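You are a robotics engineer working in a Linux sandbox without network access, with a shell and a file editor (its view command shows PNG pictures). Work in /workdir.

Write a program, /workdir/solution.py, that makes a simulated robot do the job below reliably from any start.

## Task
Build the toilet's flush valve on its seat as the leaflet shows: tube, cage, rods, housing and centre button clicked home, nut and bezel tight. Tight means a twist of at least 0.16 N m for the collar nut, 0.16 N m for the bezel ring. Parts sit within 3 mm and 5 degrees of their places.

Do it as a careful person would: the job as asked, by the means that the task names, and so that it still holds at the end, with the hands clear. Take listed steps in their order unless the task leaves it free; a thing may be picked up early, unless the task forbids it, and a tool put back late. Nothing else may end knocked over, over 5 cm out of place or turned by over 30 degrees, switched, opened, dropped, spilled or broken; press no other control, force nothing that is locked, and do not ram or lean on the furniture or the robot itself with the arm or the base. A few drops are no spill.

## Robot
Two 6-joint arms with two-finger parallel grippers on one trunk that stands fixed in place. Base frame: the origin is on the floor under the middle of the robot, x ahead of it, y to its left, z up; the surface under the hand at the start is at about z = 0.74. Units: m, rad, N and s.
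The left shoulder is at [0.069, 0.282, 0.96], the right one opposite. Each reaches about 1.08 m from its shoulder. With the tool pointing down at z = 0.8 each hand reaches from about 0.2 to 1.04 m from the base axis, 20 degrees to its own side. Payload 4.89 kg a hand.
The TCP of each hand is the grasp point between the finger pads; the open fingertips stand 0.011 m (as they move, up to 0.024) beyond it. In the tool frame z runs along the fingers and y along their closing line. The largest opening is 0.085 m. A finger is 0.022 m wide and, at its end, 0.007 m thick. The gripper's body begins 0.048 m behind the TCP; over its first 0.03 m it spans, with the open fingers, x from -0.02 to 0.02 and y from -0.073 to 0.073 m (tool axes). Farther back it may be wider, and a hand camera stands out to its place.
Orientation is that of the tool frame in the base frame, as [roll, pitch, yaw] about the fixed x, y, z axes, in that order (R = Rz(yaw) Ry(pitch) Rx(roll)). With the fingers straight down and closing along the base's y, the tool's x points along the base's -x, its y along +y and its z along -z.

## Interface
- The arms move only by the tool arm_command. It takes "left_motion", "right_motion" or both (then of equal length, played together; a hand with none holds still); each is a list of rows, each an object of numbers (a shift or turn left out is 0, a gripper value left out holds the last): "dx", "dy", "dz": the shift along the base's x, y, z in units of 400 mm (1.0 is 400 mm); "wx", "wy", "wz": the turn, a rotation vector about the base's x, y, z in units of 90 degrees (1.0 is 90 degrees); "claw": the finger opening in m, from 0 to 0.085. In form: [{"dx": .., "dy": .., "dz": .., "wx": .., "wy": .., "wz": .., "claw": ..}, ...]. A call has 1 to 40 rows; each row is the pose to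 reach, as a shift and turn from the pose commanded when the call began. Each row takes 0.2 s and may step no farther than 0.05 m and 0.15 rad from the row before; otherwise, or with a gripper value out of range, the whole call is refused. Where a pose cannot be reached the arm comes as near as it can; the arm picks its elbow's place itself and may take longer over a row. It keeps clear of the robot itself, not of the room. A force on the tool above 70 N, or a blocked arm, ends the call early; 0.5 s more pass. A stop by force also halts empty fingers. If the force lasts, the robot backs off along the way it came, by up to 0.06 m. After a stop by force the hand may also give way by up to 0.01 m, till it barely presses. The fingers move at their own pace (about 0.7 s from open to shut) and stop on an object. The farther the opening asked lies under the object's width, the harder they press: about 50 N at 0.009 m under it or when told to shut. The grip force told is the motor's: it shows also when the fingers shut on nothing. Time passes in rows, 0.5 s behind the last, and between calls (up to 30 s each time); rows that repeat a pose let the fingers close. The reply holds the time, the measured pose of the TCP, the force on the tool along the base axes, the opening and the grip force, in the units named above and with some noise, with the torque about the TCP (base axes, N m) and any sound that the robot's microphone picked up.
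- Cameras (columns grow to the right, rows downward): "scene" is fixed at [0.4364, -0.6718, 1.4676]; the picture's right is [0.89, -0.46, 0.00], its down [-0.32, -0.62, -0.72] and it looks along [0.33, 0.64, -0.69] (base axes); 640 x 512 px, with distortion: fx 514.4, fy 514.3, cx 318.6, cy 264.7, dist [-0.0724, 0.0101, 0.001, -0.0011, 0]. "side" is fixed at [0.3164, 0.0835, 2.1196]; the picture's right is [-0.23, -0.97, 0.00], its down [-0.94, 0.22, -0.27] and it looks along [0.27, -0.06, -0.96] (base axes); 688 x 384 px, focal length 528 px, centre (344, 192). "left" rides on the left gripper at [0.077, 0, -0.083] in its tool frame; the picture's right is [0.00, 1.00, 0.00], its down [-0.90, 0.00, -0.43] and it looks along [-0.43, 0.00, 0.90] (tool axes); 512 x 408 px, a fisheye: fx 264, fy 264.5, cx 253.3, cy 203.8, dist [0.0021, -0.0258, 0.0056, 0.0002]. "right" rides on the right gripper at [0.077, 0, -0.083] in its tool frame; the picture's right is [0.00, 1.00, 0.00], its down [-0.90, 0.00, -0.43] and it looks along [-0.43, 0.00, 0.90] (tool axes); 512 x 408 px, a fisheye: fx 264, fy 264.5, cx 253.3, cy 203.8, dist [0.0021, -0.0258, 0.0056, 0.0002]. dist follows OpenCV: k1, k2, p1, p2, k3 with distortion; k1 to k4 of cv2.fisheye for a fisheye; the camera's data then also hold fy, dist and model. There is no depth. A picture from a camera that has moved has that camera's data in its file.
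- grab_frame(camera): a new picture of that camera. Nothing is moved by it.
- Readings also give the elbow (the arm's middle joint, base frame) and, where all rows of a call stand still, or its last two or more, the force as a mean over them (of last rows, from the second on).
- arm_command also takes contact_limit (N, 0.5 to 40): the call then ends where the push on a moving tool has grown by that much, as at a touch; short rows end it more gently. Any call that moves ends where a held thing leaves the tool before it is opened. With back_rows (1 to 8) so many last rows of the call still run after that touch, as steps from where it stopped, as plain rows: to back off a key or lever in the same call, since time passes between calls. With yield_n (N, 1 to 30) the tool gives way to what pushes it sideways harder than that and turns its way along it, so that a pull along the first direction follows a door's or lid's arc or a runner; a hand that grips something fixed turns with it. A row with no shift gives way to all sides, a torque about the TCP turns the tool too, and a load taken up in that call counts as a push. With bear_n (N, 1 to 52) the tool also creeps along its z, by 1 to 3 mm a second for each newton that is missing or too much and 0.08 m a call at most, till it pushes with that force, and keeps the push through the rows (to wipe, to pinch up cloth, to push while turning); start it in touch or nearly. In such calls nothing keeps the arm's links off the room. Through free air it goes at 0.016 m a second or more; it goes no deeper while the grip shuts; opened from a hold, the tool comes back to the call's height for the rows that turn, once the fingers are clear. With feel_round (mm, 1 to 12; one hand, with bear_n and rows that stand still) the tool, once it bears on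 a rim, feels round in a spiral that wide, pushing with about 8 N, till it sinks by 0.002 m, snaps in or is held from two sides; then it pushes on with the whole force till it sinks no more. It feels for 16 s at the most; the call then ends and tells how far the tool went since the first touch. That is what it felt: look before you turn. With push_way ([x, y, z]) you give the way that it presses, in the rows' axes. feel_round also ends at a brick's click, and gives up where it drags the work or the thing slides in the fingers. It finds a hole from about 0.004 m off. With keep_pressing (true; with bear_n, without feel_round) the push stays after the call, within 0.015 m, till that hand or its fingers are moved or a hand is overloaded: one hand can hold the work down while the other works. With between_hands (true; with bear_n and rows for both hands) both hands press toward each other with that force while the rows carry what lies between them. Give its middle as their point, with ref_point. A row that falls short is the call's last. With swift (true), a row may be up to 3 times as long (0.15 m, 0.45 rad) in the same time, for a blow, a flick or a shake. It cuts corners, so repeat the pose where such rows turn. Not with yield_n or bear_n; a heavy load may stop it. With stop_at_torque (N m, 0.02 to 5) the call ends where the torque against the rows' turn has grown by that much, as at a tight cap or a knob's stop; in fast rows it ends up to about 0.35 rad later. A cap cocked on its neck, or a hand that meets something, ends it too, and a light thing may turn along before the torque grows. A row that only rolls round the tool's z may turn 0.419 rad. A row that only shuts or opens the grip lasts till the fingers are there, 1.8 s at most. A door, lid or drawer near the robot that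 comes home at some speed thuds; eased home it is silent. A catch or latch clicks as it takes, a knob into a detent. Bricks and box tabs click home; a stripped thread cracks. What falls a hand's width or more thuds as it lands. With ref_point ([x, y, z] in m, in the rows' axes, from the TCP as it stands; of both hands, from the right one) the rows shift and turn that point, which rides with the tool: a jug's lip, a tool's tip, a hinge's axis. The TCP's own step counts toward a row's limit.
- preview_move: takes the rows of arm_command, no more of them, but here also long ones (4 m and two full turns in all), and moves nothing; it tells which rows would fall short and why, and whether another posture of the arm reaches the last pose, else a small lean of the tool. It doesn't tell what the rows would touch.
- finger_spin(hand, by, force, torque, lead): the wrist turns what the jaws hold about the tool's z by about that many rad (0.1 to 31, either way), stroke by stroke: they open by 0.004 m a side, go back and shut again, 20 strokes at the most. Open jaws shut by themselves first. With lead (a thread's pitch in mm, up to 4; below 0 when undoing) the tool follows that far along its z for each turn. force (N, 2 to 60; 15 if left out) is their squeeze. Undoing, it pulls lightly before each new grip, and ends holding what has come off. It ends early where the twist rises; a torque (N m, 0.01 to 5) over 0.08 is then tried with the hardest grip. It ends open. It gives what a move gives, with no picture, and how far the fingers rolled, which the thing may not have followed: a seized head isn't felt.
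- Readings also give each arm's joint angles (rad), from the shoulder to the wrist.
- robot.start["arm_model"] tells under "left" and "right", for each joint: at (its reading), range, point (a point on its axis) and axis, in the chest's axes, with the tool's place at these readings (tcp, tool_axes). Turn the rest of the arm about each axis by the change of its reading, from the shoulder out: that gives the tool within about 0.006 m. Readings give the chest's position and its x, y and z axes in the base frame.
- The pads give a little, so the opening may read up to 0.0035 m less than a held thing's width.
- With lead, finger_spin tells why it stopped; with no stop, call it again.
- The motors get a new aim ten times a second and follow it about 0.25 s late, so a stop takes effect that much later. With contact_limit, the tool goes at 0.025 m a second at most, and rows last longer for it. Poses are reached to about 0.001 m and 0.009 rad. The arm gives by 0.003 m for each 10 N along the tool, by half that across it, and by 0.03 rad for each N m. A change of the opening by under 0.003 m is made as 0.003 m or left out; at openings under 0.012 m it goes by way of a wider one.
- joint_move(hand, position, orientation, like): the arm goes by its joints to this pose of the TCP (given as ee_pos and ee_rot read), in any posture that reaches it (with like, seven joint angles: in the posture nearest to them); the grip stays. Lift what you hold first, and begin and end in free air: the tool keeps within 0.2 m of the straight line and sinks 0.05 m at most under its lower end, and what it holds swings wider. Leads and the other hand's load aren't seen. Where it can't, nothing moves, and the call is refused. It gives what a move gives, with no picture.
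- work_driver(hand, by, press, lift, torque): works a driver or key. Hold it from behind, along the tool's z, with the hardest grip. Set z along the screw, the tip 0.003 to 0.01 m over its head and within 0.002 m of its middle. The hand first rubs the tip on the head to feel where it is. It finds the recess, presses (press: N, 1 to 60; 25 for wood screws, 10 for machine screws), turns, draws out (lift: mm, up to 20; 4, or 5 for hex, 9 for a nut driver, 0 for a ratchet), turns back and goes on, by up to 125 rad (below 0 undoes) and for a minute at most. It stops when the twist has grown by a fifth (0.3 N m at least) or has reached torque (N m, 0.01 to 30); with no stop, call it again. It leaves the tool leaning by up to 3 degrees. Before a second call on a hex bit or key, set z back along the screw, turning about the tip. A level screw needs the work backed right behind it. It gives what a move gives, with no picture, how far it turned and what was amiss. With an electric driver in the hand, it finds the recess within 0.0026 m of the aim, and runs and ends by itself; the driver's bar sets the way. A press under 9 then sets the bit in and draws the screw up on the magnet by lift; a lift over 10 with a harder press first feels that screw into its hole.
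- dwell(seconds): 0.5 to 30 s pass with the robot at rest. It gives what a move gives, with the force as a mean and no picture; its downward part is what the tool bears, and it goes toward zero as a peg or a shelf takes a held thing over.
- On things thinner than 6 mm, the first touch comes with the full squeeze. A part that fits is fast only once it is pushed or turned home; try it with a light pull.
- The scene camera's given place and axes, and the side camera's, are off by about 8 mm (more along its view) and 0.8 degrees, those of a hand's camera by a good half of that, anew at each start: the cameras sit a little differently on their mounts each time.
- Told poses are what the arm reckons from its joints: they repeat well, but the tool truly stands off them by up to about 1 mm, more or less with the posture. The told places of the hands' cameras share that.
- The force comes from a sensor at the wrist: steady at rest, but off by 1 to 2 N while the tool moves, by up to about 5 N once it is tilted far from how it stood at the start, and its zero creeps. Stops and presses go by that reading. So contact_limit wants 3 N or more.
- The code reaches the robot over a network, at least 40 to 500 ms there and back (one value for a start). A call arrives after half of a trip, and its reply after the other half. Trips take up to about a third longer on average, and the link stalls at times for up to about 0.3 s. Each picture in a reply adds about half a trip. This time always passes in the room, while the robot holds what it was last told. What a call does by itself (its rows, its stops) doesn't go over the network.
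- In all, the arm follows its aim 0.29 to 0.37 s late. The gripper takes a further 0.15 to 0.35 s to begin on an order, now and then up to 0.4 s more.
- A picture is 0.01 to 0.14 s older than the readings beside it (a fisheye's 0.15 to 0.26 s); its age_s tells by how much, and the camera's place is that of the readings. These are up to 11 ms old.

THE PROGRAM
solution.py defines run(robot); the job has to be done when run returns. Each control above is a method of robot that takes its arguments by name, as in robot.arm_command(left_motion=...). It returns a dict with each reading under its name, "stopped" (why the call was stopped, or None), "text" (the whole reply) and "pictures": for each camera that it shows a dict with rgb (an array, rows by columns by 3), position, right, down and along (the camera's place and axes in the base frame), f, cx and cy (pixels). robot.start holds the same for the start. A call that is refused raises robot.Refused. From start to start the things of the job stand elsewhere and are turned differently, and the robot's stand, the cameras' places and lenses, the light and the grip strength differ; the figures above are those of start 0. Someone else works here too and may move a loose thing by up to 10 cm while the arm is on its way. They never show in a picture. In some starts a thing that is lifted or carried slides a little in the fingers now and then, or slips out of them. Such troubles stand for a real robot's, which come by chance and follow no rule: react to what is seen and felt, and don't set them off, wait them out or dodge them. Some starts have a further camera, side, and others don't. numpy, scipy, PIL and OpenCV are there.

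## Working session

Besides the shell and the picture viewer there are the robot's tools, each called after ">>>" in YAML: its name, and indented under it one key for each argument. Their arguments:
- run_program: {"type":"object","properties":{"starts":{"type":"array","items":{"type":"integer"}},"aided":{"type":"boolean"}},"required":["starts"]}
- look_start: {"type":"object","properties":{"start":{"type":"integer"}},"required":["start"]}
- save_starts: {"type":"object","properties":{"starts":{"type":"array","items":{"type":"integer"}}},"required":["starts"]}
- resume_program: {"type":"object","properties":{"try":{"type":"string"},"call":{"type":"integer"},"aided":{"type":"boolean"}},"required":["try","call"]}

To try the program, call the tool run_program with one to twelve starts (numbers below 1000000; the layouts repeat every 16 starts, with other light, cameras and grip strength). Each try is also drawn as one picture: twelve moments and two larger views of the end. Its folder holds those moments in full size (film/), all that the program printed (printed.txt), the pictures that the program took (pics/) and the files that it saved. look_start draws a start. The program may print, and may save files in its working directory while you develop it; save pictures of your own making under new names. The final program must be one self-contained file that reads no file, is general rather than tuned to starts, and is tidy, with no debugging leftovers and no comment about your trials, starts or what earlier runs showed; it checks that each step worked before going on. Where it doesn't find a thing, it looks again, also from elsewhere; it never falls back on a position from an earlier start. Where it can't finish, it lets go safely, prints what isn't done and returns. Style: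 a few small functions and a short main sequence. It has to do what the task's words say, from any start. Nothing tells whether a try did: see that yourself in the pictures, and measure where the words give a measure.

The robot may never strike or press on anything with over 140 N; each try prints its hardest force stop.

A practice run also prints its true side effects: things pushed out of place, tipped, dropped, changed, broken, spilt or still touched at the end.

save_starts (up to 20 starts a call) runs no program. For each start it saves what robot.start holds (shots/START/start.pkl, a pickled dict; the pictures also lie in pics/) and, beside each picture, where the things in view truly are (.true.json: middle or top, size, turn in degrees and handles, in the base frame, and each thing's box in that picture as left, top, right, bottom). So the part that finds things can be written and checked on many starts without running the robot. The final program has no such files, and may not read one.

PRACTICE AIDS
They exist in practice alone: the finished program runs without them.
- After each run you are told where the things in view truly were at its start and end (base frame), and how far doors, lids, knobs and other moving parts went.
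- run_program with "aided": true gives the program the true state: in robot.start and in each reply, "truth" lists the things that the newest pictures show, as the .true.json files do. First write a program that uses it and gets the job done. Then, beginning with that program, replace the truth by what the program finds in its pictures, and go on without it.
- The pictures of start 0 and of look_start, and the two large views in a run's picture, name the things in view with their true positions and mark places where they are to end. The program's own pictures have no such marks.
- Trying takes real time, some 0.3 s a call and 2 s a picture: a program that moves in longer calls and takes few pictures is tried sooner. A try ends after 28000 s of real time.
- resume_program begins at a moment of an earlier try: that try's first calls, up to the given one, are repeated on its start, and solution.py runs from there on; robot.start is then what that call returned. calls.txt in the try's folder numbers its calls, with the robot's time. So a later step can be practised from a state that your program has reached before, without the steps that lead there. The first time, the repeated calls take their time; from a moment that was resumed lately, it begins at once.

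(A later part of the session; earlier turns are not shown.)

```bash
cd /workdir && cat src/00_geom.py src/05_parts.py
```

```text
"""Builds the toilet's flush valve on its seat, in the order of the leaflet.

Lengths are in mm, angles in rad, forces in N; poses are 4 x 4 matrices in the base frame.
Things are found by fitting their outlines to the pictures of the two hand cameras.
"""
import itertools
import re
from contextlib import suppress
from dataclasses import dataclass, replace
from functools import cached_property, lru_cache

import cv2
import numpy as np
from numpy.linalg import inv, norm
from scipy.optimize import least_squares
from scipy.spatial.transform import Rotation

TABLE = 740.0


class Failed(Exception):
    """A step could not be done."""


# ---------------------------------------------------------------- poses

def twist(v):
    """Pose (or stack of poses) from a shift and a rotation vector."""
    v = np.asarray(v, float)
    out = np.zeros(v.shape[:-1] + (4, 4))
    out[..., :3, :3] = Rotation.from_rotvec(v[..., 3:]).as_matrix()
    out[..., :3, 3] = v[..., :3]
    out[..., 3, 3] = 1
    return out


def pose(x=0, y=0, z=0, yaw=0, pitch=0):
    return twist([x, y, z, 0, 0, yaw]) @ twist([0, 0, 0, 0, pitch, 0])


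def tool_pose(x, y, z, yaw=0, lean=0):
    """Fingers down; at yaw 0 the camera is on the robot's side, and a lean above 0 brings it to the top."""
    return pose(x, y, z, yaw, np.pi + lean)


def raised(frame, height):
    return pose(z=height) @ frame


def level(frame):
    """The frame with the same origin and the base's axes."""
    return pose(*frame[:3, 3])


def apply(frame, points):
    return points @ np.swapaxes(frame[..., :3, :3], -1, -2) + frame[..., None, :3, 3]


def turn_vector(frame):
    return Rotation.from_matrix(frame[:3, :3]).as_rotvec()


def heading(vector):
    return np.arctan2(vector[1], vector[0])


def wrap(angle):
    return (angle + np.pi) % (2 * np.pi) - np.pi


def grid(*axes):
    return np.stack(np.meshgrid(*axes, indexing="ij"), -1).reshape(-1, len(axes))


# ---------------------------------------------------------------- shapes

def circle(z, radius, x=0):
    angle = np.linspace(0, 2 * np.pi, int(np.clip(2.5 * radius, 20, 64)), endpoint=False)
    cos, sin = np.cos(angle), np.sin(angle)
    return np.c_[x + radius * cos, radius * sin, z + 0 * cos, -sin, cos, 0 * cos]


def segment(a, b):
    a, step = np.array(a, float), np.subtract(b, a)
    count = int(np.clip(norm(step) / 3, 2, 20))
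    return np.c_[a + np.outer((np.arange(count) + 0.5) / count, step), np.tile(step / norm(step), (count, 1))]


def span(start, way, low, high):
    """The stretch of the rays start + t * way that lies between low and high, for one coordinate."""
    way = np.where(abs(way) < 1e-9, 1e-9, way)
    a, b = (low - start) / way, (high - start) / way
    return np.minimum(a, b), np.maximum(a, b)


@dataclass(frozen=True)
class Shape:
    """A solid, z up from its foot. Edges are rows of a point and its tangent."""
    rings: tuple = ()   # (z from, z to, inner radius, outer radius, x)
    boxes: tuple = ()   # (x from, x to, y from, y to, z from, z to)
    marks: tuple = ()   # circles on its faces: (z, radius, x)

    def __add__(self, other):
        return Shape(self.rings + other.rings, self.boxes + other.boxes, self.marks + other.marks)

    def shifted(self, dx, dz):
        return Shape(tuple((a + dz, b + dz, inner, outer, x + dx) for a, b, inner, outer, x in self.rings),
                     tuple((a + dx, b + dx, c, d, e + dz, f + dz) for a, b, c, d, e, f in self.boxes),
                     tuple((z + dz, radius, x + dx) for z, radius, x in self.marks))

    @cached_property
    def height(self):
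        return max([ring[1] for ring in self.rings] + [box[5] for box in self.boxes])

    @cached_property
    def radius(self):
        return max([0] + [ring[3] for ring in self.rings])

    @cached_property
    def creases(self):
        """The edges that stay in place whichever side they are seen from."""
        def solid(z, radius, x):
            return any(a < z < b and inner < radius < outer and at == x for a, b, inner, outer, at in self.rings)
        rims = {(z, r, ring[4]) for ring in self.rings for z in ring[:2] for r in ring[2:4] if r}
        edges = [circle(z, r, x) for z, r, x in sorted(rims)
                 if sum(solid(z + dz, r + dr, x) for dz in (-0.1, 0.1) for dr in (-0.1, 0.1)) % 2]
        edges += [circle(*mark) for mark in self.marks]
        for x0, x1, y0, y1, _, top in self.boxes:
            corners = [(x0, y0, top), (x1, y0, top), (x1, y1, top), (x0, y1, top)]
            edges += [segment(corners[i - 1], corners[i]) for i in range(4)]
        return np.vstack(edges)

    def outline(self, eye):
        """The edges and the silhouettes that are seen from eye."""
        edges = [self.creases]
        for low, high, _, radius, x in self.rings:
            away = np.hypot(eye[0] - x, eye[1])
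            if away > 1.2 * radius and high - low > 8:
                for angle in heading((eye[0] - x, eye[1])) + np.array([-1, 1]) * np.arccos(radius / away):
                    at = (x + radius * np.cos(angle), radius * np.sin(angle))
                    edges.append(segment((*at, low), (*at, high)))
        edges = np.vstack(edges)
        return edges[~self.hides(edges[:, :3], eye)]

    def hides(self, points, eye, skin=0.15):
        """Which of the points this solid, less its skin, hides from eye."""
        way = eye - points
        hidden = np.zeros(len(points), bool)
        for low, high, inner, outer, x in self.rings:
            enter, leave = np.clip(span(points[:, 2], way[:, 2], low + skin, high - skin), 0, 1)
            start, flat = points[:, :2] - (x, 0), way[:, :2]
            nearest = np.clip(-(start * flat).sum(1) / ((flat ** 2).sum(1) + 1e-9), enter, leave)
            least, *ends = (norm(start + t[:, None] * flat, axis=1) for t in (nearest, enter, leave))
            hidden |= (enter < leave) & (least < outer - skin) & (np.maximum(*ends) > (inner and inner + skin))
        for box in self.boxes:
            enter, leave = np.clip(span(points, way, np.add(box[::2], skin), np.subtract(box[1::2], skin)), 0, 1)
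            hidden |= enter.max(1) < leave.min(1)
        return hidden

    def distance(self, points, far=12):
        """The least distance of the points from this solid, up to far; below 0 inside it."""
        points = points[((points > self.bounds[0] - far) & (points < self.bounds[1] + far)).all(1)]
        if not len(points):
            return far
        beyond = [np.maximum(box[::2] - points, points - box[1::2]) for box in self.boxes]
        for low, high, inner, outer, x in self.rings:
            radius, z = np.hypot(points[:, 0] - x, points[:, 1]), points[:, 2]
            beyond.append(np.stack([np.maximum(radius - outer, (inner or -outer) - radius), low - z, z - high], 1))
        beyond = np.vstack(beyond)
        return min(far, (norm(np.maximum(beyond, 0), axis=1) + np.minimum(beyond.max(1), 0)).min())

    @cached_property
    def bounds(self):
        return self.hull.min(0), self.hull.max(0)

    @cached_property
    def filled(self):
        return Shape(tuple((low, high, 0, outer, x) for low, high, _, outer, x in self.rings), self.boxes)

    @cached_property
    def hull(self):
        """Points on its outside, for testing clearance."""
        points = [circle(z, outer, x)[::2, :3] for low, high, _, outer, x in self.rings
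                  for z in np.linspace(low, high, 2 + int((high - low) / 25))]
        points += [grid(*(np.linspace(a, b, min(2 + int((b - a) / 16), 9)) for a, b in zip(box[::2], box[1::2])))
                   for box in self.boxes]
        return np.vstack(points)


def turned(*rings, marks=()):
    return Shape(rings=tuple((*ring, 0) for ring in rings), marks=marks)


def lying(shape):
    """How a round part rests on its side, with its middle over the origin."""
    return pose(-shape.height / 2, 0, shape.radius, pitch=np.pi / 2)


def reversed_(shape, frame):
    """The same place, with the ends changed over."""
    return frame @ twist([0, 0, shape.height, np.pi, 0, 0])


def spacing(shape, frame, others):
    """The least distance from a solid to the others, which are (shape, pose) pairs."""
    own = apply(frame, shape.hull)
    theirs = np.vstack([apply(at, other.hull) for other, at in others])
    return min([shape.distance(apply(inv(frame), theirs))]
               + [other.distance(apply(inv(at), own)) for other, at in others if other.boxes])


def lowest(shape, frame):
    return apply(frame, shape.hull)[:, 2].min()


def misplaced(shape, frame, others):
    """Whether a solid, seen from above, lies in one of the others, or else hangs in the air."""
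    x, y, base = *(frame @ (0, 0, shape.height / 2, 1))[:2], min(lowest(shape, frame), frame[2, 3])
    inside, borne = (any(other.filled.distance(apply(inv(at), grid([x], [y], base + heights))) < within for other, at in others)
                     for heights, within in ((np.arange(8, 60, 6), 3), (np.array([-3]), 0)))
    return inside or base > TABLE + 10 and not borne


SEAT = turned((34, 37, 0, 46), (37, 43, 24, 43.3), (43, 49, 24, 36.5)) + Shape(
    boxes=((-85, 85, -62, 62, 22, 34),), marks=((34, 8, 66.4), (34, 8, -66.4)))
HOLDER = Shape(boxes=((-65, 65, -28, 28, 0, 22),))
LEAFLET = Shape(boxes=((0, 150, -225, 225, 0, 315),))
ROD = turned((0, 69, 0, 5.9), (69, 82.6, 0, 4))
ROD_X = 37
SHAPES = {
    "seat": SEAT,
    "holder": HOLDER,
    "leaflet": LEAFLET,
    "seal disc": turned((0, 6, 0, 23), (6, 10, 0, 32), (10, 24, 14.3, 18.1)),
    "overflow tube": turned((0, 168, 11.4, 13.8), marks=((158.2, 13.8, 0), (163, 13.8, 0))),
    "ring float": turned((0, 30, 14.7, 27.9)),
    "valve cage": turned((0, 68, 37, 40.6), (68, 71, 14.6, 40.6), (71, 92, 14.6, 20.5)) + Shape(
        rings=((68, 84, 6.3, 9.5, ROD_X), (68, 84, 6.3, 9.5, -ROD_X))),
    "first rod": ROD,
    "second rod": ROD,
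    "slider weight": turned((0, 22, 6.3, 14.3)),
    "stop collar": turned((0, 16, 6.3, 10.9)),
    "small float": turned((0, 32, 6.3, 14.3)),
    "top bridge": Shape(boxes=((-50, 50, -21, 21, 0, 10),), marks=((10, 14.8, 0), (10, 4.8, ROD_X), (10, 4.8, -ROD_X))),
    "collar nut": turned((0, 12, 14.1, 20.1)),
    "button housing": turned((0, 12.3, 14, 17.5), (12.3, 16.5, 0, 25.5), (16.5, 32, 22.3, 25.5)),
    "ring button": turned((0, 15.7, 10.4, 21.8), (15.7, 28, 10.4, 19.3)),
    "centre button": turned((0, 37, 0, 10), (37, 38, 0, 9.2), marks=((38, 6.3, 0),)),
    "bezel ring": turned((0, 10, 25.5, 28.4), (10, 13, 19.9, 28.4)),
}

CAMERA = twist([77, 0, -83, 0, -0.4451, 0]) @ pose(yaw=np.pi / 2)
WRIST = Shape(rings=((-200, -100, 0, 39, 0), (-300, -200, 0, 58, 0)),
              boxes=((-59, -33, -19, 19, -122, -84), (66, 101, -14, 14, -118, -84)))


def fingertip(gap):
    """How far the fingertips stand beyond the TCP."""
    return np.interp(gap, (0, 20, 40, 60, 70, 85), (24.1, 24.2, 22.6, 18.8, 16.2, 11.1))


@lru_cache(maxsize=None)
def gripper(gap):
    """Fingers and palm in the tool frame, at an opening in whole mm."""
    pad, tip = gap / 2, fingertip(gap)
    finger = ((-11, 11, pad, pad + 7, tip - 8, tip), (-11, 11, pad, pad + 14, tip - 38, tip - 8),
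              (-20, 20, pad, pad + 30, tip - 52, tip - 35))
    other = tuple((a, b, -d, -c, e, f) for a, b, c, d, e, f in finger)
    return Shape(boxes=finger + other + ((-20, 20, -73, 73, -100, -48),))


@lru_cache(maxsize=None)
def whole_hand(gap):
    return gripper(gap) + WRIST


# ---------------------------------------------------------------- the leaflet

@dataclass(frozen=True)
class Part:
    name: str
    mate: str               # what it goes into or over; empty while it is only moved on the table
    foot: float             # height of its foot over the table once it is home
    width: float            # where it is gripped
    floor: float            # the fingertips stay this far over its foot
    joint: str = "rests"    # or "clicks" or "screws"
    x: float = 0            # its place toward the green dot
    leans: tuple = (0, -0.2, 0.2, -0.4)     # of the hand against its axis, the best first
    turns: tuple = ()       # of the hand about its axis, where it is not round
    slides: tuple = (0,)    # how far it may be left to slide down
    depth: float = 99       # the fingertips go no farther beyond its axis
    base: tuple = (0,) * 6  # shift and turn of the frame in which the grip is laid out

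    @property
    def shape(self):
        return SHAPES[self.name]

    @property
    def way(self):
        """How far it travels once its foot has come to the top of its mate."""
        if not self.mate:
            return 0
        return sum(part.foot for part in PARTS if part.name == self.mate) + SHAPES[self.mate].height - self.foot


PARTS = (
    Part("seal disc", "seat", 44, 36.2, 11.5),
    Part("overflow tube", "seal disc", 54, 27.6, 135, "clicks"),
    Part("ring float", "overflow tube", 68, 55.8, 4, leans=(1.0, 0.68), slides=(0, 26)),
    Part("valve cage", "overflow tube", 43, 41, 73, "clicks", leans=(0.62, 0.7, -0.62),
         turns=tuple(grid((0, np.pi), np.linspace(-0.9, 0.9, 9)).sum(1))),
    Part("first rod", "valve cage", 117.5, 11.8, 49, "clicks", ROD_X),
    Part("second rod", "valve cage", 117.5, 11.8, 49, "clicks", -ROD_X),
    Part("slider weight", "second rod", 127, 28.6, 9, x=-ROD_X),
    Part("stop collar", "first rod", 127, 21.8, 5, x=ROD_X),
    Part("small float", "first rod", 143, 28.6, 14, x=ROD_X),
    Part("top bridge", "overflow tube", 186, 42, 2, turns=(0, np.pi)),
    Part("collar nut", "overflow tube", 196, 40.4, 5.5, "screws"),
    Part("button housing", "overflow tube", 210, 51, 15, "clicks"),
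    Part("ring button", "button housing", 226, 38.2, 17.5),
    Part("centre button", "ring button", 226, 20, 29.5, "clicks"),
    Part("bezel ring", "ring button", 231.5, 57.5, 3, "screws"),
)
PART = {part.name: part for part in PARTS}
IN_HOLDER = {"overflow tube": 42, "second rod": -6, "first rod": -48}
SLIM = (*IN_HOLDER, "centre button")     # these can go straight home from lying on their side
TWO_ENDED = ("seat", "holder", "valve cage", "top bridge")
COLOURS = {"seal disc": (2, -1, -1), "ring float": (1, 0, -1), "slider weight": (-1, 0, 1), "stop collar": (2, 1, -3),
           "small float": (-1, 2, -1), "top bridge": (-2, 1, 1), "holder": (1, 0, -1)}
PRESSED = {"overflow tube": (168, 16), "valve cage": (71, 50), "first rod": (82.6, 0), "second rod": (82.6, 0),
           "button housing": (32, 41), "centre button": (38, 0)}    # the face that the fingertips push on, and their opening
```

```bash
cd /workdir && cat src/10_vision.py
```

```text
# ---------------------------------------------------------------- pictures

def edge_field(image):
    """Per pixel: the edge's strength, from 0 to 1, at twice the angle of its normal."""
    image = cv2.GaussianBlur(image, (0, 0), 0.7)
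    dx, dy = (cv2.Sobel(image, -1, i, 1 - i) / 8 for i in (1, 0))
    xx, yy, xy = (dx * dx).sum(2), (dy * dy).sum(2), (dx * dy).sum(2)
    grain = np.median((xx + yy)[::4, ::4][image[::4, ::4].sum(2) > 0])
    return (xx - yy + 2j * xy) / (xx + yy + 5 * grain + 10)


class View:
    """One picture of a hand's fisheye camera."""

    def __init__(self, hand, picture):
        self.hand, self.lens = hand, picture
        self.rgb = picture["rgb"].astype(np.float32)
        self.smooth = cv2.GaussianBlur(self.rgb, (0, 0), 0.6)
        self.told = twist(np.r_[1000 * np.array(picture["position"]), 0, 0, 0])
        self.told[:3, :3] = Rotation.from_matrix(np.array([picture[k] for k in ("right", "down", "along")]).T).as_matrix()
        self.tool = self.told @ inv(CAMERA)
        self.fingers = gripper(round(hand.gap))
        self.heeded = np.ones(self.rgb.shape[:2], np.uint8)

    @property
    def camera(self):
        return self.told @ self.hand.mount

    @cached_property
    def field(self):
        return edge_field(self.rgb)

    def pixels(self, points, camera=None):
        x, y, z = np.moveaxis(apply(inv(self.camera if camera is None else camera), points), -1, 0)
        off = np.hypot(x, y) + 1e-9
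        angle = np.arctan2(off, z)
        scale = angle * np.polyval([*self.lens["dist"][::-1], 1], np.minimum(angle, 1.4) ** 2) / off
        return np.stack([self.lens["cx"] + self.lens["f"] * scale * x, self.lens["cy"] + self.lens["fy"] * scale * y], -1)

    def framed(self, pixels):
        off = pixels - (self.lens["cx"], self.lens["cy"])
        return (abs(off) < np.array(self.rgb.shape[1::-1]) / 2 - 8).all(-1) & (norm(off, axis=-1) < 262)

    def sees(self, points, others=()):
        """Which points are in the picture, hidden neither by the hand nor by the others: (shape, pose) pairs."""
        seen = self.framed(self.pixels(points))
        for shape, frame, skin in [(self.fingers, self.tool, -1)] + [(*other, 0.15) for other in others]:
            local = apply(inv(frame), np.vstack([points, self.camera[:3, 3]]))
            seen &= ~shape.hides(local[:-1], local[-1], skin)
        return seen

    def outline(self, shape, frame, others=()):
        edges = shape.outline((inv(frame) @ self.camera)[:3, 3])
        return edges[self.sees(apply(frame, edges[:, :3]), others)]

    def trace(self, edges, frames):
        """Pixels and unit normals of the edges of a thing at one pose or a stack of poses."""
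        at = self.pixels(apply(frames, edges[:, :3]))
        along = self.pixels(apply(frames, edges[:, :3] + 0.1 * edges[:, 3:])) - at
        return at, along[..., ::-1] * (1, -1) / (norm(along, axis=-1, keepdims=True) + 1e-9)

    def overlook(self, solids):
        """From now on, takes no heed of the edges that these known things account for."""
        for shape, frame in solids:
            at, normal = self.trace(self.outline(shape, frame), frame)
            along = 5 * normal[:, ::-1] * (1, -1)
            cv2.polylines(self.heeded, np.rint(np.stack([at - along, at + along], 1)).astype(np.int32), False, 0, 4)

    def match(self, edges, frames):
        """How well each edge lies on an edge of the picture, at each pose: 1 at best, about 0 by chance."""
        at, normal = self.trace(edges, frames)
        column, row = np.moveaxis(np.rint(at).astype(int).clip(0, np.array(self.rgb.shape[1::-1]) - 1), -1, 0)
        return self.heeded[row, column] * (self.field[row, column] * (normal @ (1, -1j)) ** 2).real

    def sample(self, pixels):
        pixels = pixels.astype(np.float32)
        return cv2.remap(self.smooth, pixels[..., 0], pixels[..., 1], cv2.INTER_CUBIC)

    def nearest_edges(self, at, normal, reach):
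        """Along each normal, the offset of the best edge within reach pixels, and a weight for it."""
        steps = np.arange(-reach - 1, reach + 1.01, 0.25)
        line = at[:, None] + steps[:, None] * normal[:, None]
        profile = sum(self.sample(line + side * normal[:, None, ::-1] * (1, -1)) for side in (-1, 0, 1)) / 3
        slope, steps = norm(profile[:, 6:] - profile[:, :-6], axis=2), steps[3:-3]
        before, here, after = slope[:, :-2], slope[:, 1:-1], slope[:, 2:]
        peaks = here * (here >= before) * (here >= after) * np.exp(-(steps[1:-1] / reach) ** 2)
        best = np.arange(len(at)), peaks.argmax(1)
        bend = np.minimum(before[best] - 2 * here[best] + after[best], -1e-3)
        offset = steps[1:-1][best[1]] + np.clip((before[best] - after[best]) / bend, -1, 1) / 8
        return np.c_[offset, peaks[best] ** 2 / (peaks[best] ** 2 + 12 ** 2)]

    def colour(self, points):
        return np.median(self.sample(self.pixels(points)[None])[0], axis=0)


def refine(views, shape, start, slack, pivot=None, others=()):
    """Fits a pose to the nearest edges; slack is how far it is likely to be off along and about the axes of pivot."""
    pivot = start if pivot is None else pivot
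    axes = np.diag(slack)[np.flatnonzero(slack)]
    x = np.zeros(len(axes))

    def placed(x):
        return pivot @ twist(x @ axes) @ inv(pivot) @ start

    for reach in (3, 2, 1.5, 1.5):
        rows = [np.zeros((0, len(x) + 2))]
        for view in views:
            edges = view.outline(shape, placed(x), others)
            if len(edges):
                at, normal = view.trace(edges, placed(x))
                nudged = view.pixels(apply(placed(x + 0.01 * np.eye(len(x))), edges[:, :3]))
                rows.append(np.c_[((nudged - at) * normal).sum(-1).T / 0.01, view.nearest_edges(at, normal, reach)])
        rows = np.vstack(rows)
        slopes, offsets, weights, step = rows[:, :-2], rows[:, -2], rows[:, -1], 0 * x
        for _ in range(6):
            trust = weights / (1 + ((offsets - slopes @ step) / (reach / 3)) ** 2)
            step = np.linalg.solve(slopes.T * trust @ slopes + np.eye(len(x)), slopes.T @ (trust * offsets) - x)
        x = x + step
    return placed(x)


def quality(views, shape, frame, others=()):
    """The share of the outline that lies right on edges of the pictures."""
    hits = [np.zeros(5)]
    for view in views:
        edges = view.outline(shape, frame, others)
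        if len(edges):
            offsets = view.nearest_edges(*view.trace(edges, frame), 1.5)[:, 0]
            hits.append(view.match(edges, frame) * np.exp(-(offsets / 0.9) ** 2))
    return np.concatenate(hits).mean()


def search(view, shape, start, ranges, pivot=None, others=()):
    """The best pose on a grid; ranges holds (half width, step) for axes 0 to 5 of pivot."""
    pivot = start if pivot is None else pivot
    edges = view.outline(shape, start, others)
    if len(edges) < 15:
        return start
    axes = [np.arange(-round(half / step), round(half / step) + 1) * step
            for half, step in (ranges.get(axis, (0, 1)) for axis in range(6))]
    frames = pivot @ twist(grid(*axes)) @ inv(pivot) @ start
    edges = edges[::1 + len(edges) // 200]
    scores = np.concatenate([view.match(edges, frames[i:i + 1000]).mean(1) for i in range(0, len(frames), 1000)])
    return frames[scores.argmax()]


def calibrate(views, seat):
    """Finds how the camera sits on its mount from several views of the seat; returns the seat's pose."""
    views = [view for view in views if view.sees(apply(seat, SEAT.creases[:, :3])).mean() > 0.85]
    fits = [refine([view], SEAT, search(view, SEAT, seat, {0: (18, 1.2), 1: (18, 1.2), 5: (0.06, 0.015)}),
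                   (3, 3, 6, 0.015, 0.015, 0.015)) for view in views]
    points = SEAT.creases[::8, :3]
    seen = [(view, points[shown], view.pixels(apply(fit, points[shown])))
            for view, fit in zip(views, fits) for shown in [view.sees(apply(fit, points))]]
    slack = np.array([3, 3, 6, 0.008, 0.008, 0.008, 10, 10, 0.3, 0, 0, 0.1])

    def misfit(x):
        mount, frame = twist((x * slack)[:6]), seat @ twist((x * slack)[6:])
        return np.concatenate([(view.pixels(apply(frame, own), view.told @ mount) - at).ravel() for view, own, at in seen] + [x / 2])

    solution = least_squares(misfit, np.zeros(12), loss="soft_l1", f_scale=0.5)
    views[0].hand.mount = twist((solution.x * slack)[:6])
    return seat @ twist((solution.x * slack)[6:])
```

```bash
cd /workdir && cat src/15_survey.py src/20_hand.py
```

```text
# ---------------------------------------------------------------- the table from above

class Survey:
    """Pictures laid together into plans of the table, one for each height."""
    STEP = 1.5

    def __init__(self, views, screens=()):
        self.views, self.screens, self.layers = views, screens, {}
        eyes = np.array([view.camera[:2, 3] for view in views])
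        self.X, self.Y = (np.arange(low, high, self.STEP) for low, high in zip(eyes.min(0) - (130, 220), eyes.max(0) + (260, 220)))

    def around(self, frame, behind=130, ahead=130, beside=130):
        """The same pictures, with plans only of the surroundings of a thing."""
        cut = Survey(self.views, self.screens)
        cut.X = self.X[(frame[0, 3] - behind < self.X) & (self.X < frame[0, 3] + ahead)]
        cut.Y = self.Y[abs(self.Y - frame[1, 3]) < beside]
        return cut

    def layer(self, height):
        """The edge field at a height over the table."""
        if height not in self.layers:
            field, total = (np.zeros((len(self.X), len(self.Y)), kind) for kind in (np.complex64, np.float32))
            for view in self.views:
                eye = view.camera[:3, 3]
                reach = 0.85 * (eye[2] - TABLE - height)
                window = tuple(slice(*np.searchsorted(axis, (at - reach, at + reach))) for axis, at in zip((self.X, self.Y), eye))
                xs, ys = self.X[window[0]], self.Y[window[1]]
                if min(len(xs), len(ys)) < 16:
                    continue
                points = grid(xs, ys, [TABLE + height]).reshape(len(xs), len(ys), 3)
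                at = view.pixels(points).astype(np.float32)
                plan, heeded = (cv2.remap(image, at[..., 0], at[..., 1], cv2.INTER_LINEAR) for image in (view.rgb, view.heeded))
                coarse = points[::6, ::6]
                seen = view.sees(coarse.reshape(-1, 3), self.screens).reshape(coarse.shape[:2]).astype(np.float32)
                weight = cv2.resize(cv2.erode(seen, np.ones((3, 3))), plan.shape[1::-1])
                weight *= np.clip(1.6 - 1.6 * norm(points[..., :2] - eye[:2], axis=-1) / reach, 0, 1)
                field[window] += weight * heeded * edge_field(plan)
                total[window] += weight
            self.layers[height] = field / (total + 0.1)
        return self.layers[height]

    def scores(self, edges, frame):
        """The match of the edges, turned and raised by frame, at every place of the table."""
        edges = np.c_[apply(frame, edges[:, :3]), edges[:, 3:] @ frame[:3, :3].T]
        out = np.zeros((len(self.X), len(self.Y)), np.float32)
        heights = 2 * np.rint(edges[:, 2] / 2).astype(int)
        for height in set(heights):
            own = edges[heights == height]
            cells = np.rint(own[:, :2] / self.STEP).astype(int)
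            half = abs(cells).max()
            kernel = np.zeros((2 * half + 1,) * 2, np.complex64)
            np.add.at(kernel, tuple((cells + half).T), (own[:, 3:5] @ (-1, 1j)) ** 2)
            field = self.layer(height)
            out += cv2.filter2D(field.real, -1, kernel.real) + cv2.filter2D(field.imag, -1, kernel.imag)
        return out / len(edges)

    def best_scores(self, edges, rest, yaws):
        """At every place of the table, the best match among these turns, and its turn."""
        best, turns = np.zeros((2, len(self.X), len(self.Y)), np.float32)
        for yaw in yaws:
            scores = self.scores(edges, pose(yaw=yaw) @ rest)
            best, turns = np.maximum(best, scores), np.where(scores > best, np.float32(yaw), turns)
        return best, turns

    def candidates(self, shape, rest, yaws, others):
        """The poses, clear of the others, at which a shape that rests in this way matches best."""
        if min(len(self.X), len(self.Y)) < 16:
            return []
        best, turns = self.best_scores(shape.outline(inv(rest)[:3] @ (0, 0, 300, 1)), rest, yaws)
        found = []
        for _ in range(40):
            i, j = np.unravel_index(best.argmax(), best.shape)
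            if len(found) == 5 or best[i, j] < 0.03:
                break
            cv2.circle(best, (int(j), int(i)), 8, -1, -1)
            frame = pose(self.X[i], self.Y[j], TABLE, turns[i, j]) @ rest
            if not misplaced(shape, frame, others):
                found.append(frame)
        return found

    def leaflet(self, seat):
        """The pose of the leaflet, from its lower edge, which runs across the table behind the seat."""
        edges = np.vstack([segment((0, y, 1), (0, y + 60, 1)) for y in range(-210, 210, 60)])
        best, turns = self.best_scores(edges, pose(), np.arange(-0.2, 0.21, 0.01))
        best[abs(self.X - seat[0, 3] - 270) > 90] = 0
        i, j = np.unravel_index(best.argmax(), best.shape)
        return pose(self.X[i] - 3, self.Y[j], TABLE, turns[i, j], 0.52)

    def nearest(self, frame):
        return sorted(self.views, key=lambda view: norm((view.camera - frame)[:2, 3] + (50, 0)))[:3]

    def sightings(self, name, rest, others=()):
        """Where a thing that rests in this way may be, clear of the others, as (quality, pose)."""
        shape, found = SHAPES[name], []
        yaws = np.arange(0, np.pi, 0.1) if name in TWO_ENDED else [0]
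        if abs(rest[2, 2]) < 0.5:
            yaws = np.arange(0, np.pi * min(len(shape.rings), 2), min(6 / shape.height, 0.1))
        for frame in self.candidates(shape, rest, yaws, others):
            views = self.nearest(frame)
            frame = refine(views, shape, frame, (2, 2, 0, 0, 0, 0.05 * (len(yaws) > 1)), level(frame), others)
            if coloured(views, name, frame):
                found.append((quality(views, shape, frame, others), as_marked(self.views, name, frame, others)))
        return found


def coloured(views, name, frame):
    """Whether the thing at this pose has the hue that goes with its name."""
    if name not in COLOURS:
        return True
    hue = np.array(COLOURS[name]) / norm(COLOURS[name])
    shape, hits = SHAPES[name], []
    for view in views:
        edges = view.outline(shape, frame)
        if len(edges):
            at, normal = view.trace(edges, frame)
            colours = view.sample(np.stack([at - 1.5 * normal, at + 1.5 * normal]))
            tints = colours - colours.mean(-1, keepdims=True)
            hits.append(np.mean(tints @ hue > np.maximum(0.75 * norm(tints, axis=-1), 22)))
    return max(hits, default=0) > 0.3


def as_marked(views, name, frame, others):
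    """The pose, with its ends changed over if the tube's red band or the button's green end is seen at its foot."""
    vote = 0
    for view, (sign, way) in itertools.product(views, ((1, frame), (-1, reversed_(SHAPES[name], frame)))):
        eye = (inv(way) @ view.camera)[:3, 3]
        if name == "centre button":
            facing, points, hue = (eye[2] - 38) / norm(eye - (0, 0, 38)), circle(38, 2.5)[:, :3], (-0.5, 1, -0.5)
        elif name == "overflow tube":
            band = pose(yaw=heading(eye))
            facing, points, hue = norm(eye[:2]) / norm(eye - (0, 0, 160)), apply(band, grid([13.8], (-2, 2), (160, 161))), (1, -0.5, -0.5)
        else:
            break
        if facing > 0.25 and view.sees(apply(way, points), others).all():
            colour = view.colour(apply(way, points))
            vote += sign * facing * (colour @ hue / (colour.mean() + 10) - 0.2 * facing)
    return frame if vote >= 0 else reversed_(SHAPES[name], frame)


# ---------------------------------------------------------------- arms

def line(start, goal, step=40, long_way=False):
    """Tool poses from start to goal that speed up and slow down gently, at most step apart.

    The long way turns the other way round the upright.
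    """
    swing = wrap(heading(goal[:, 1]) - heading(start[:, 1]))
    swing -= long_way * np.copysign(2 * np.pi, swing)
    tilt, shift = turn_vector(pose(yaw=-swing) @ goal @ inv(start)), (goal - start)[:3, 3]
    count = int(1.5 * max(norm(shift) / step, (abs(swing) + norm(tilt)) / 0.14)) + 2
    share = np.arange(1, count + 1)[:, None] / count
    share = share ** 2 * (3 - 2 * share)
    frames = twist(share * (0, 0, 0, 0, 0, swing)) @ twist(share * np.r_[0, 0, 0, tilt]) @ start
    frames[:, :3, 3] = start[:3, 3] + share * shift
    return list(frames)


def unleaned(tool):
    return tool_pose(*tool[:3, 3], heading(tool[:, 1]) - np.pi / 2)


def near(a, b, shift, turn):
    return norm((a - b)[:3, 3]) < shift and norm(turn_vector(a @ inv(b))) < turn


class Hand:
    def __init__(self, robot, side):
        self.robot, self.side = robot, side
        self.sign = 1 if side == "left" else -1
        self.base = 1000 * np.add(robot.start["chest position"], robot.start["arm_model"][side]["point"][0])
        self.rest = tool_pose(450, self.sign * 500, TABLE + 340)
        self.mount = np.eye(4)
        self.load, self.held = None, None   # the part it holds, and that part's pose in the tool frame
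        self.source = None                  # where that part was taken from
        self.shunned = []                   # poses of its plans that came to nothing
        self.clicks = 0                     # clicks heard to take in its calls, less those heard to come undone
        self.read(robot.start)

    def read(self, reply):
        self.reply = reply
        self.pose = twist(np.r_[1000 * np.array(reply[self.side + "_ee_pos"]),
                                Rotation.from_euler("xyz", reply[self.side + "_ee_rot"]).as_rotvec()])
        self.force = np.array(reply[self.side + "_force"])
        self.gap = 1000 * reply[self.side + "_finger_gap"]
        sounds = "".join(re.findall(r"heard:.*", reply.get("text", "")))
        self.clicks += sounds.count("snap") - sounds.count("pop")
        if self.load and (self.gap < self.load.width - 4 or "left the tool" in reply["text"]):
            lost, self.load = self.load, None
            raise Failed(f"the {lost.name} slipped out of the fingers")

    def command(self, control, **arguments):
        try:
            self.read(getattr(self.robot, control)(**arguments))
        except self.robot.Refused as refusal:
            raise Failed(f"the {self.side} arm refused a move: {refusal}") from refusal

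    def wrist(self, tools):
        """For tool poses: the wrist's centre, the axis of its middle joint (not of unit length) and the forearm's end."""
        centre = tools[..., :3, 3] - 242 * tools[..., :3, 2]
        x, y, _ = np.moveaxis(centre - self.base, -1, 0)
        pan = np.arctan2(y, x) + self.sign * np.arcsin(133 / np.maximum(np.hypot(x, y), 133))
        across = np.stack([-np.sin(pan), np.cos(pan), 0 * pan], -1)
        axis = np.cross(tools[..., :3, 2], across)
        return centre, axis, centre - 100 * axis / norm(axis, axis=-1, keepdims=True) + self.sign * 127 * across

    def bones(self, tool):
        """Points along the middle of the wrist and the forearm."""
        centre, axis, end = self.wrist(tool)
        way = end - self.base
        out, rise = norm(way), np.array([0, 0, 1]) - way * way[2] / (way @ way)
        along = (out ** 2 + 425 ** 2 - 392 ** 2) / (2 * out)
        elbow = self.base + way * along / out + rise / norm(rise) * np.sqrt(max(425 ** 2 - along ** 2, 0))
        joints = centre, centre - 100 * axis / norm(axis), end, elbow
        return np.vstack([np.linspace(a, b, 8) for a, b in zip(joints, joints[1:])])

    def roll(self, tools):
        """How far the tool can turn about its z before its last joint is in the middle of its range."""
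        return np.arctan2(*(-(self.wrist(tools)[1] * tools[..., :3, i]).sum(-1) for i in (1, 0)))

    def reaches(self, tools, margin=1):
        """Whether the arm can go through these poses in turn, within its limits and with the hand clear of the forearm."""
        tools = np.array(tools)
        centre, axis, end = self.wrist(tools)
        stretch = norm(end - self.base, axis=1)
        folded = ((end - centre) * tools[:, :3, 2]).sum(1) / 127
        return bool(stretch.max() < 809 - 4 * margin and stretch.min() > 190 and centre[:, 0].min() > 215 + 15 * margin
                    and norm(axis, axis=1).min() > 0.35 + 0.1 * margin and folded.max() < 0.82 - 0.03 * margin
                    and norm(tools[:, :3] @ (101, 0, -118, 1) - end, axis=1).min() > 52 + 5 * margin
                    and abs(np.unwrap(self.roll(tools))).max() < 3.04 - 0.1 * margin)

    def arm_room(self, tool, solids):
        """The least distance from the wrist and the forearm to the solids and the table."""
        bones = self.bones(tool)
        return min([bones[:, 2].min() - TABLE - 45] + [shape.distance(apply(inv(frame), bones), 70) - 58 for shape, frame in solids])

    def drawn_in(self, tools):
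        """The poses, with those beyond the arm's length drawn in toward the shoulder."""
        tools = np.array(tools)
        for _ in range(5):
            way = self.wrist(tools)[2] - self.base
            excess = np.maximum(norm(way, axis=1) - 803, 0)
            tools[:, :2, 3] -= way[:, :2] * (excess / norm(way[:, :2], axis=1))[:, None]
        return list(tools)

    def route(self, start, goal, ceiling, solids, load, margin=1):
        """Poses up from start, across above the ceiling and down to goal; None if there is no such way.

        load holds points of what is carried, in the tool frame.
        """
        hull = np.vstack([whole_hand(40).hull, *load])

        def cleared(frame, height):
            return raised(frame, max(height - apply(frame, hull)[:, 2].min(), 0))

        for upright, height, long_way in itertools.product((False, True), ceiling + np.array([0, 80, 160]), (False, True)):
            high = cleared(start, height), cleared(goal, height)
            across = line(*high, 35, long_way)
            if upright:
                first, last = map(unleaned, high)
                across = line(high[0], first) + line(first, last, 35, long_way) + line(last, high[1])
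            across = [cleared(frame, height) for frame in across]
            frames = self.drawn_in(line(start, high[0]) + across + line(high[1], goal))
            if self.reaches(frames[2:], margin) and all(self.arm_room(frame, solids) > 0 for frame in self.drawn_in(across[::3])):
                return frames

    def send(self, frames, gap=None, wait=0, **options):
        """Runs the tool through the poses, the fingers going to gap after wait of them; tells whether it got to the last."""
        start = self.pose
        for first in range(0, len(frames), 40):
            rows = []
            for index, frame in enumerate(frames[first:first + 40], first):
                shift, turn = (frame - start)[:3, 3] / 400, turn_vector(frame @ inv(start)) / (np.pi / 2)
                rows.append(dict(zip(("dx", "dy", "dz", "wx", "wy", "wz"), map(float, (*shift, *turn)))))
                if gap is not None and index >= wait:
                    rows[-1]["claw"] = float(np.clip(gap, 0, 85)) / 1000
            self.command("arm_command", **{self.side + "_motion": rows}, **options)
            if self.reply["stopped"]:
                return False
            start = frame
        return True

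    def move(self, goal, gap=None, step=40, **options):
        return self.send(line(self.pose, goal, step) + [goal] * 2, gap, **options)

    def creep(self, goal, step=4, limit=6):
        """Goes slowly to goal and stops at a touch; tells whether it got there."""
        return self.move(goal, step=step, contact_limit=limit) or near(self.pose, goal, 2, 0.03)

    def press(self, force):
        """Pushes down until the force is reached; the arm gives by up to half a mm for each N."""
        self.creep(raised(self.pose, -force / 2 - 4), 1.8, force)

    def bear(self, frames, force, **options):
        """Runs through the poses while it bears down; this leaves the arm's aim some mm below the tool."""
        return self.send(frames, bear_n=force, push_way=[0, 0, -1], **options)

    def back_off(self):
        """Draws back along the fingers in one stride, which also ends any push."""
        self.send([raised(self.pose, 4) @ pose(z=-42)] * 3)

    def swing_to_rest(self):
        above = raised(self.rest, 60)
        self.move(raised(self.pose, max((above - self.pose)[2, 3], 0)))
        self.command("joint_move", hand=self.side, position=(above[:3, 3] / 1000).tolist(),
                     orientation=Rotation.from_matrix(above[:3, :3]).as_euler("xyz").tolist(),
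                     like=list(map(float, self.robot.start[self.side + "_joint angles"])))
        self.move(self.rest, 85)

    def grip(self, gap):
        self.send([self.pose] * 2, gap)

    def clasp(self, part):
        self.grip(part.width - 9)
        if abs(self.gap - part.width + 0.5) > 2.5:
            self.grip(part.width + 6)
            raise Failed(f"the {part.name} was not gripped")

    def let_go(self, spare=7):
        self.load = None
        self.grip(self.gap + spare)

    def look(self):
        view = View(self, self.robot.grab_frame(camera=self.side)["pictures"][self.side])
        self.pose = view.tool
        return view
```

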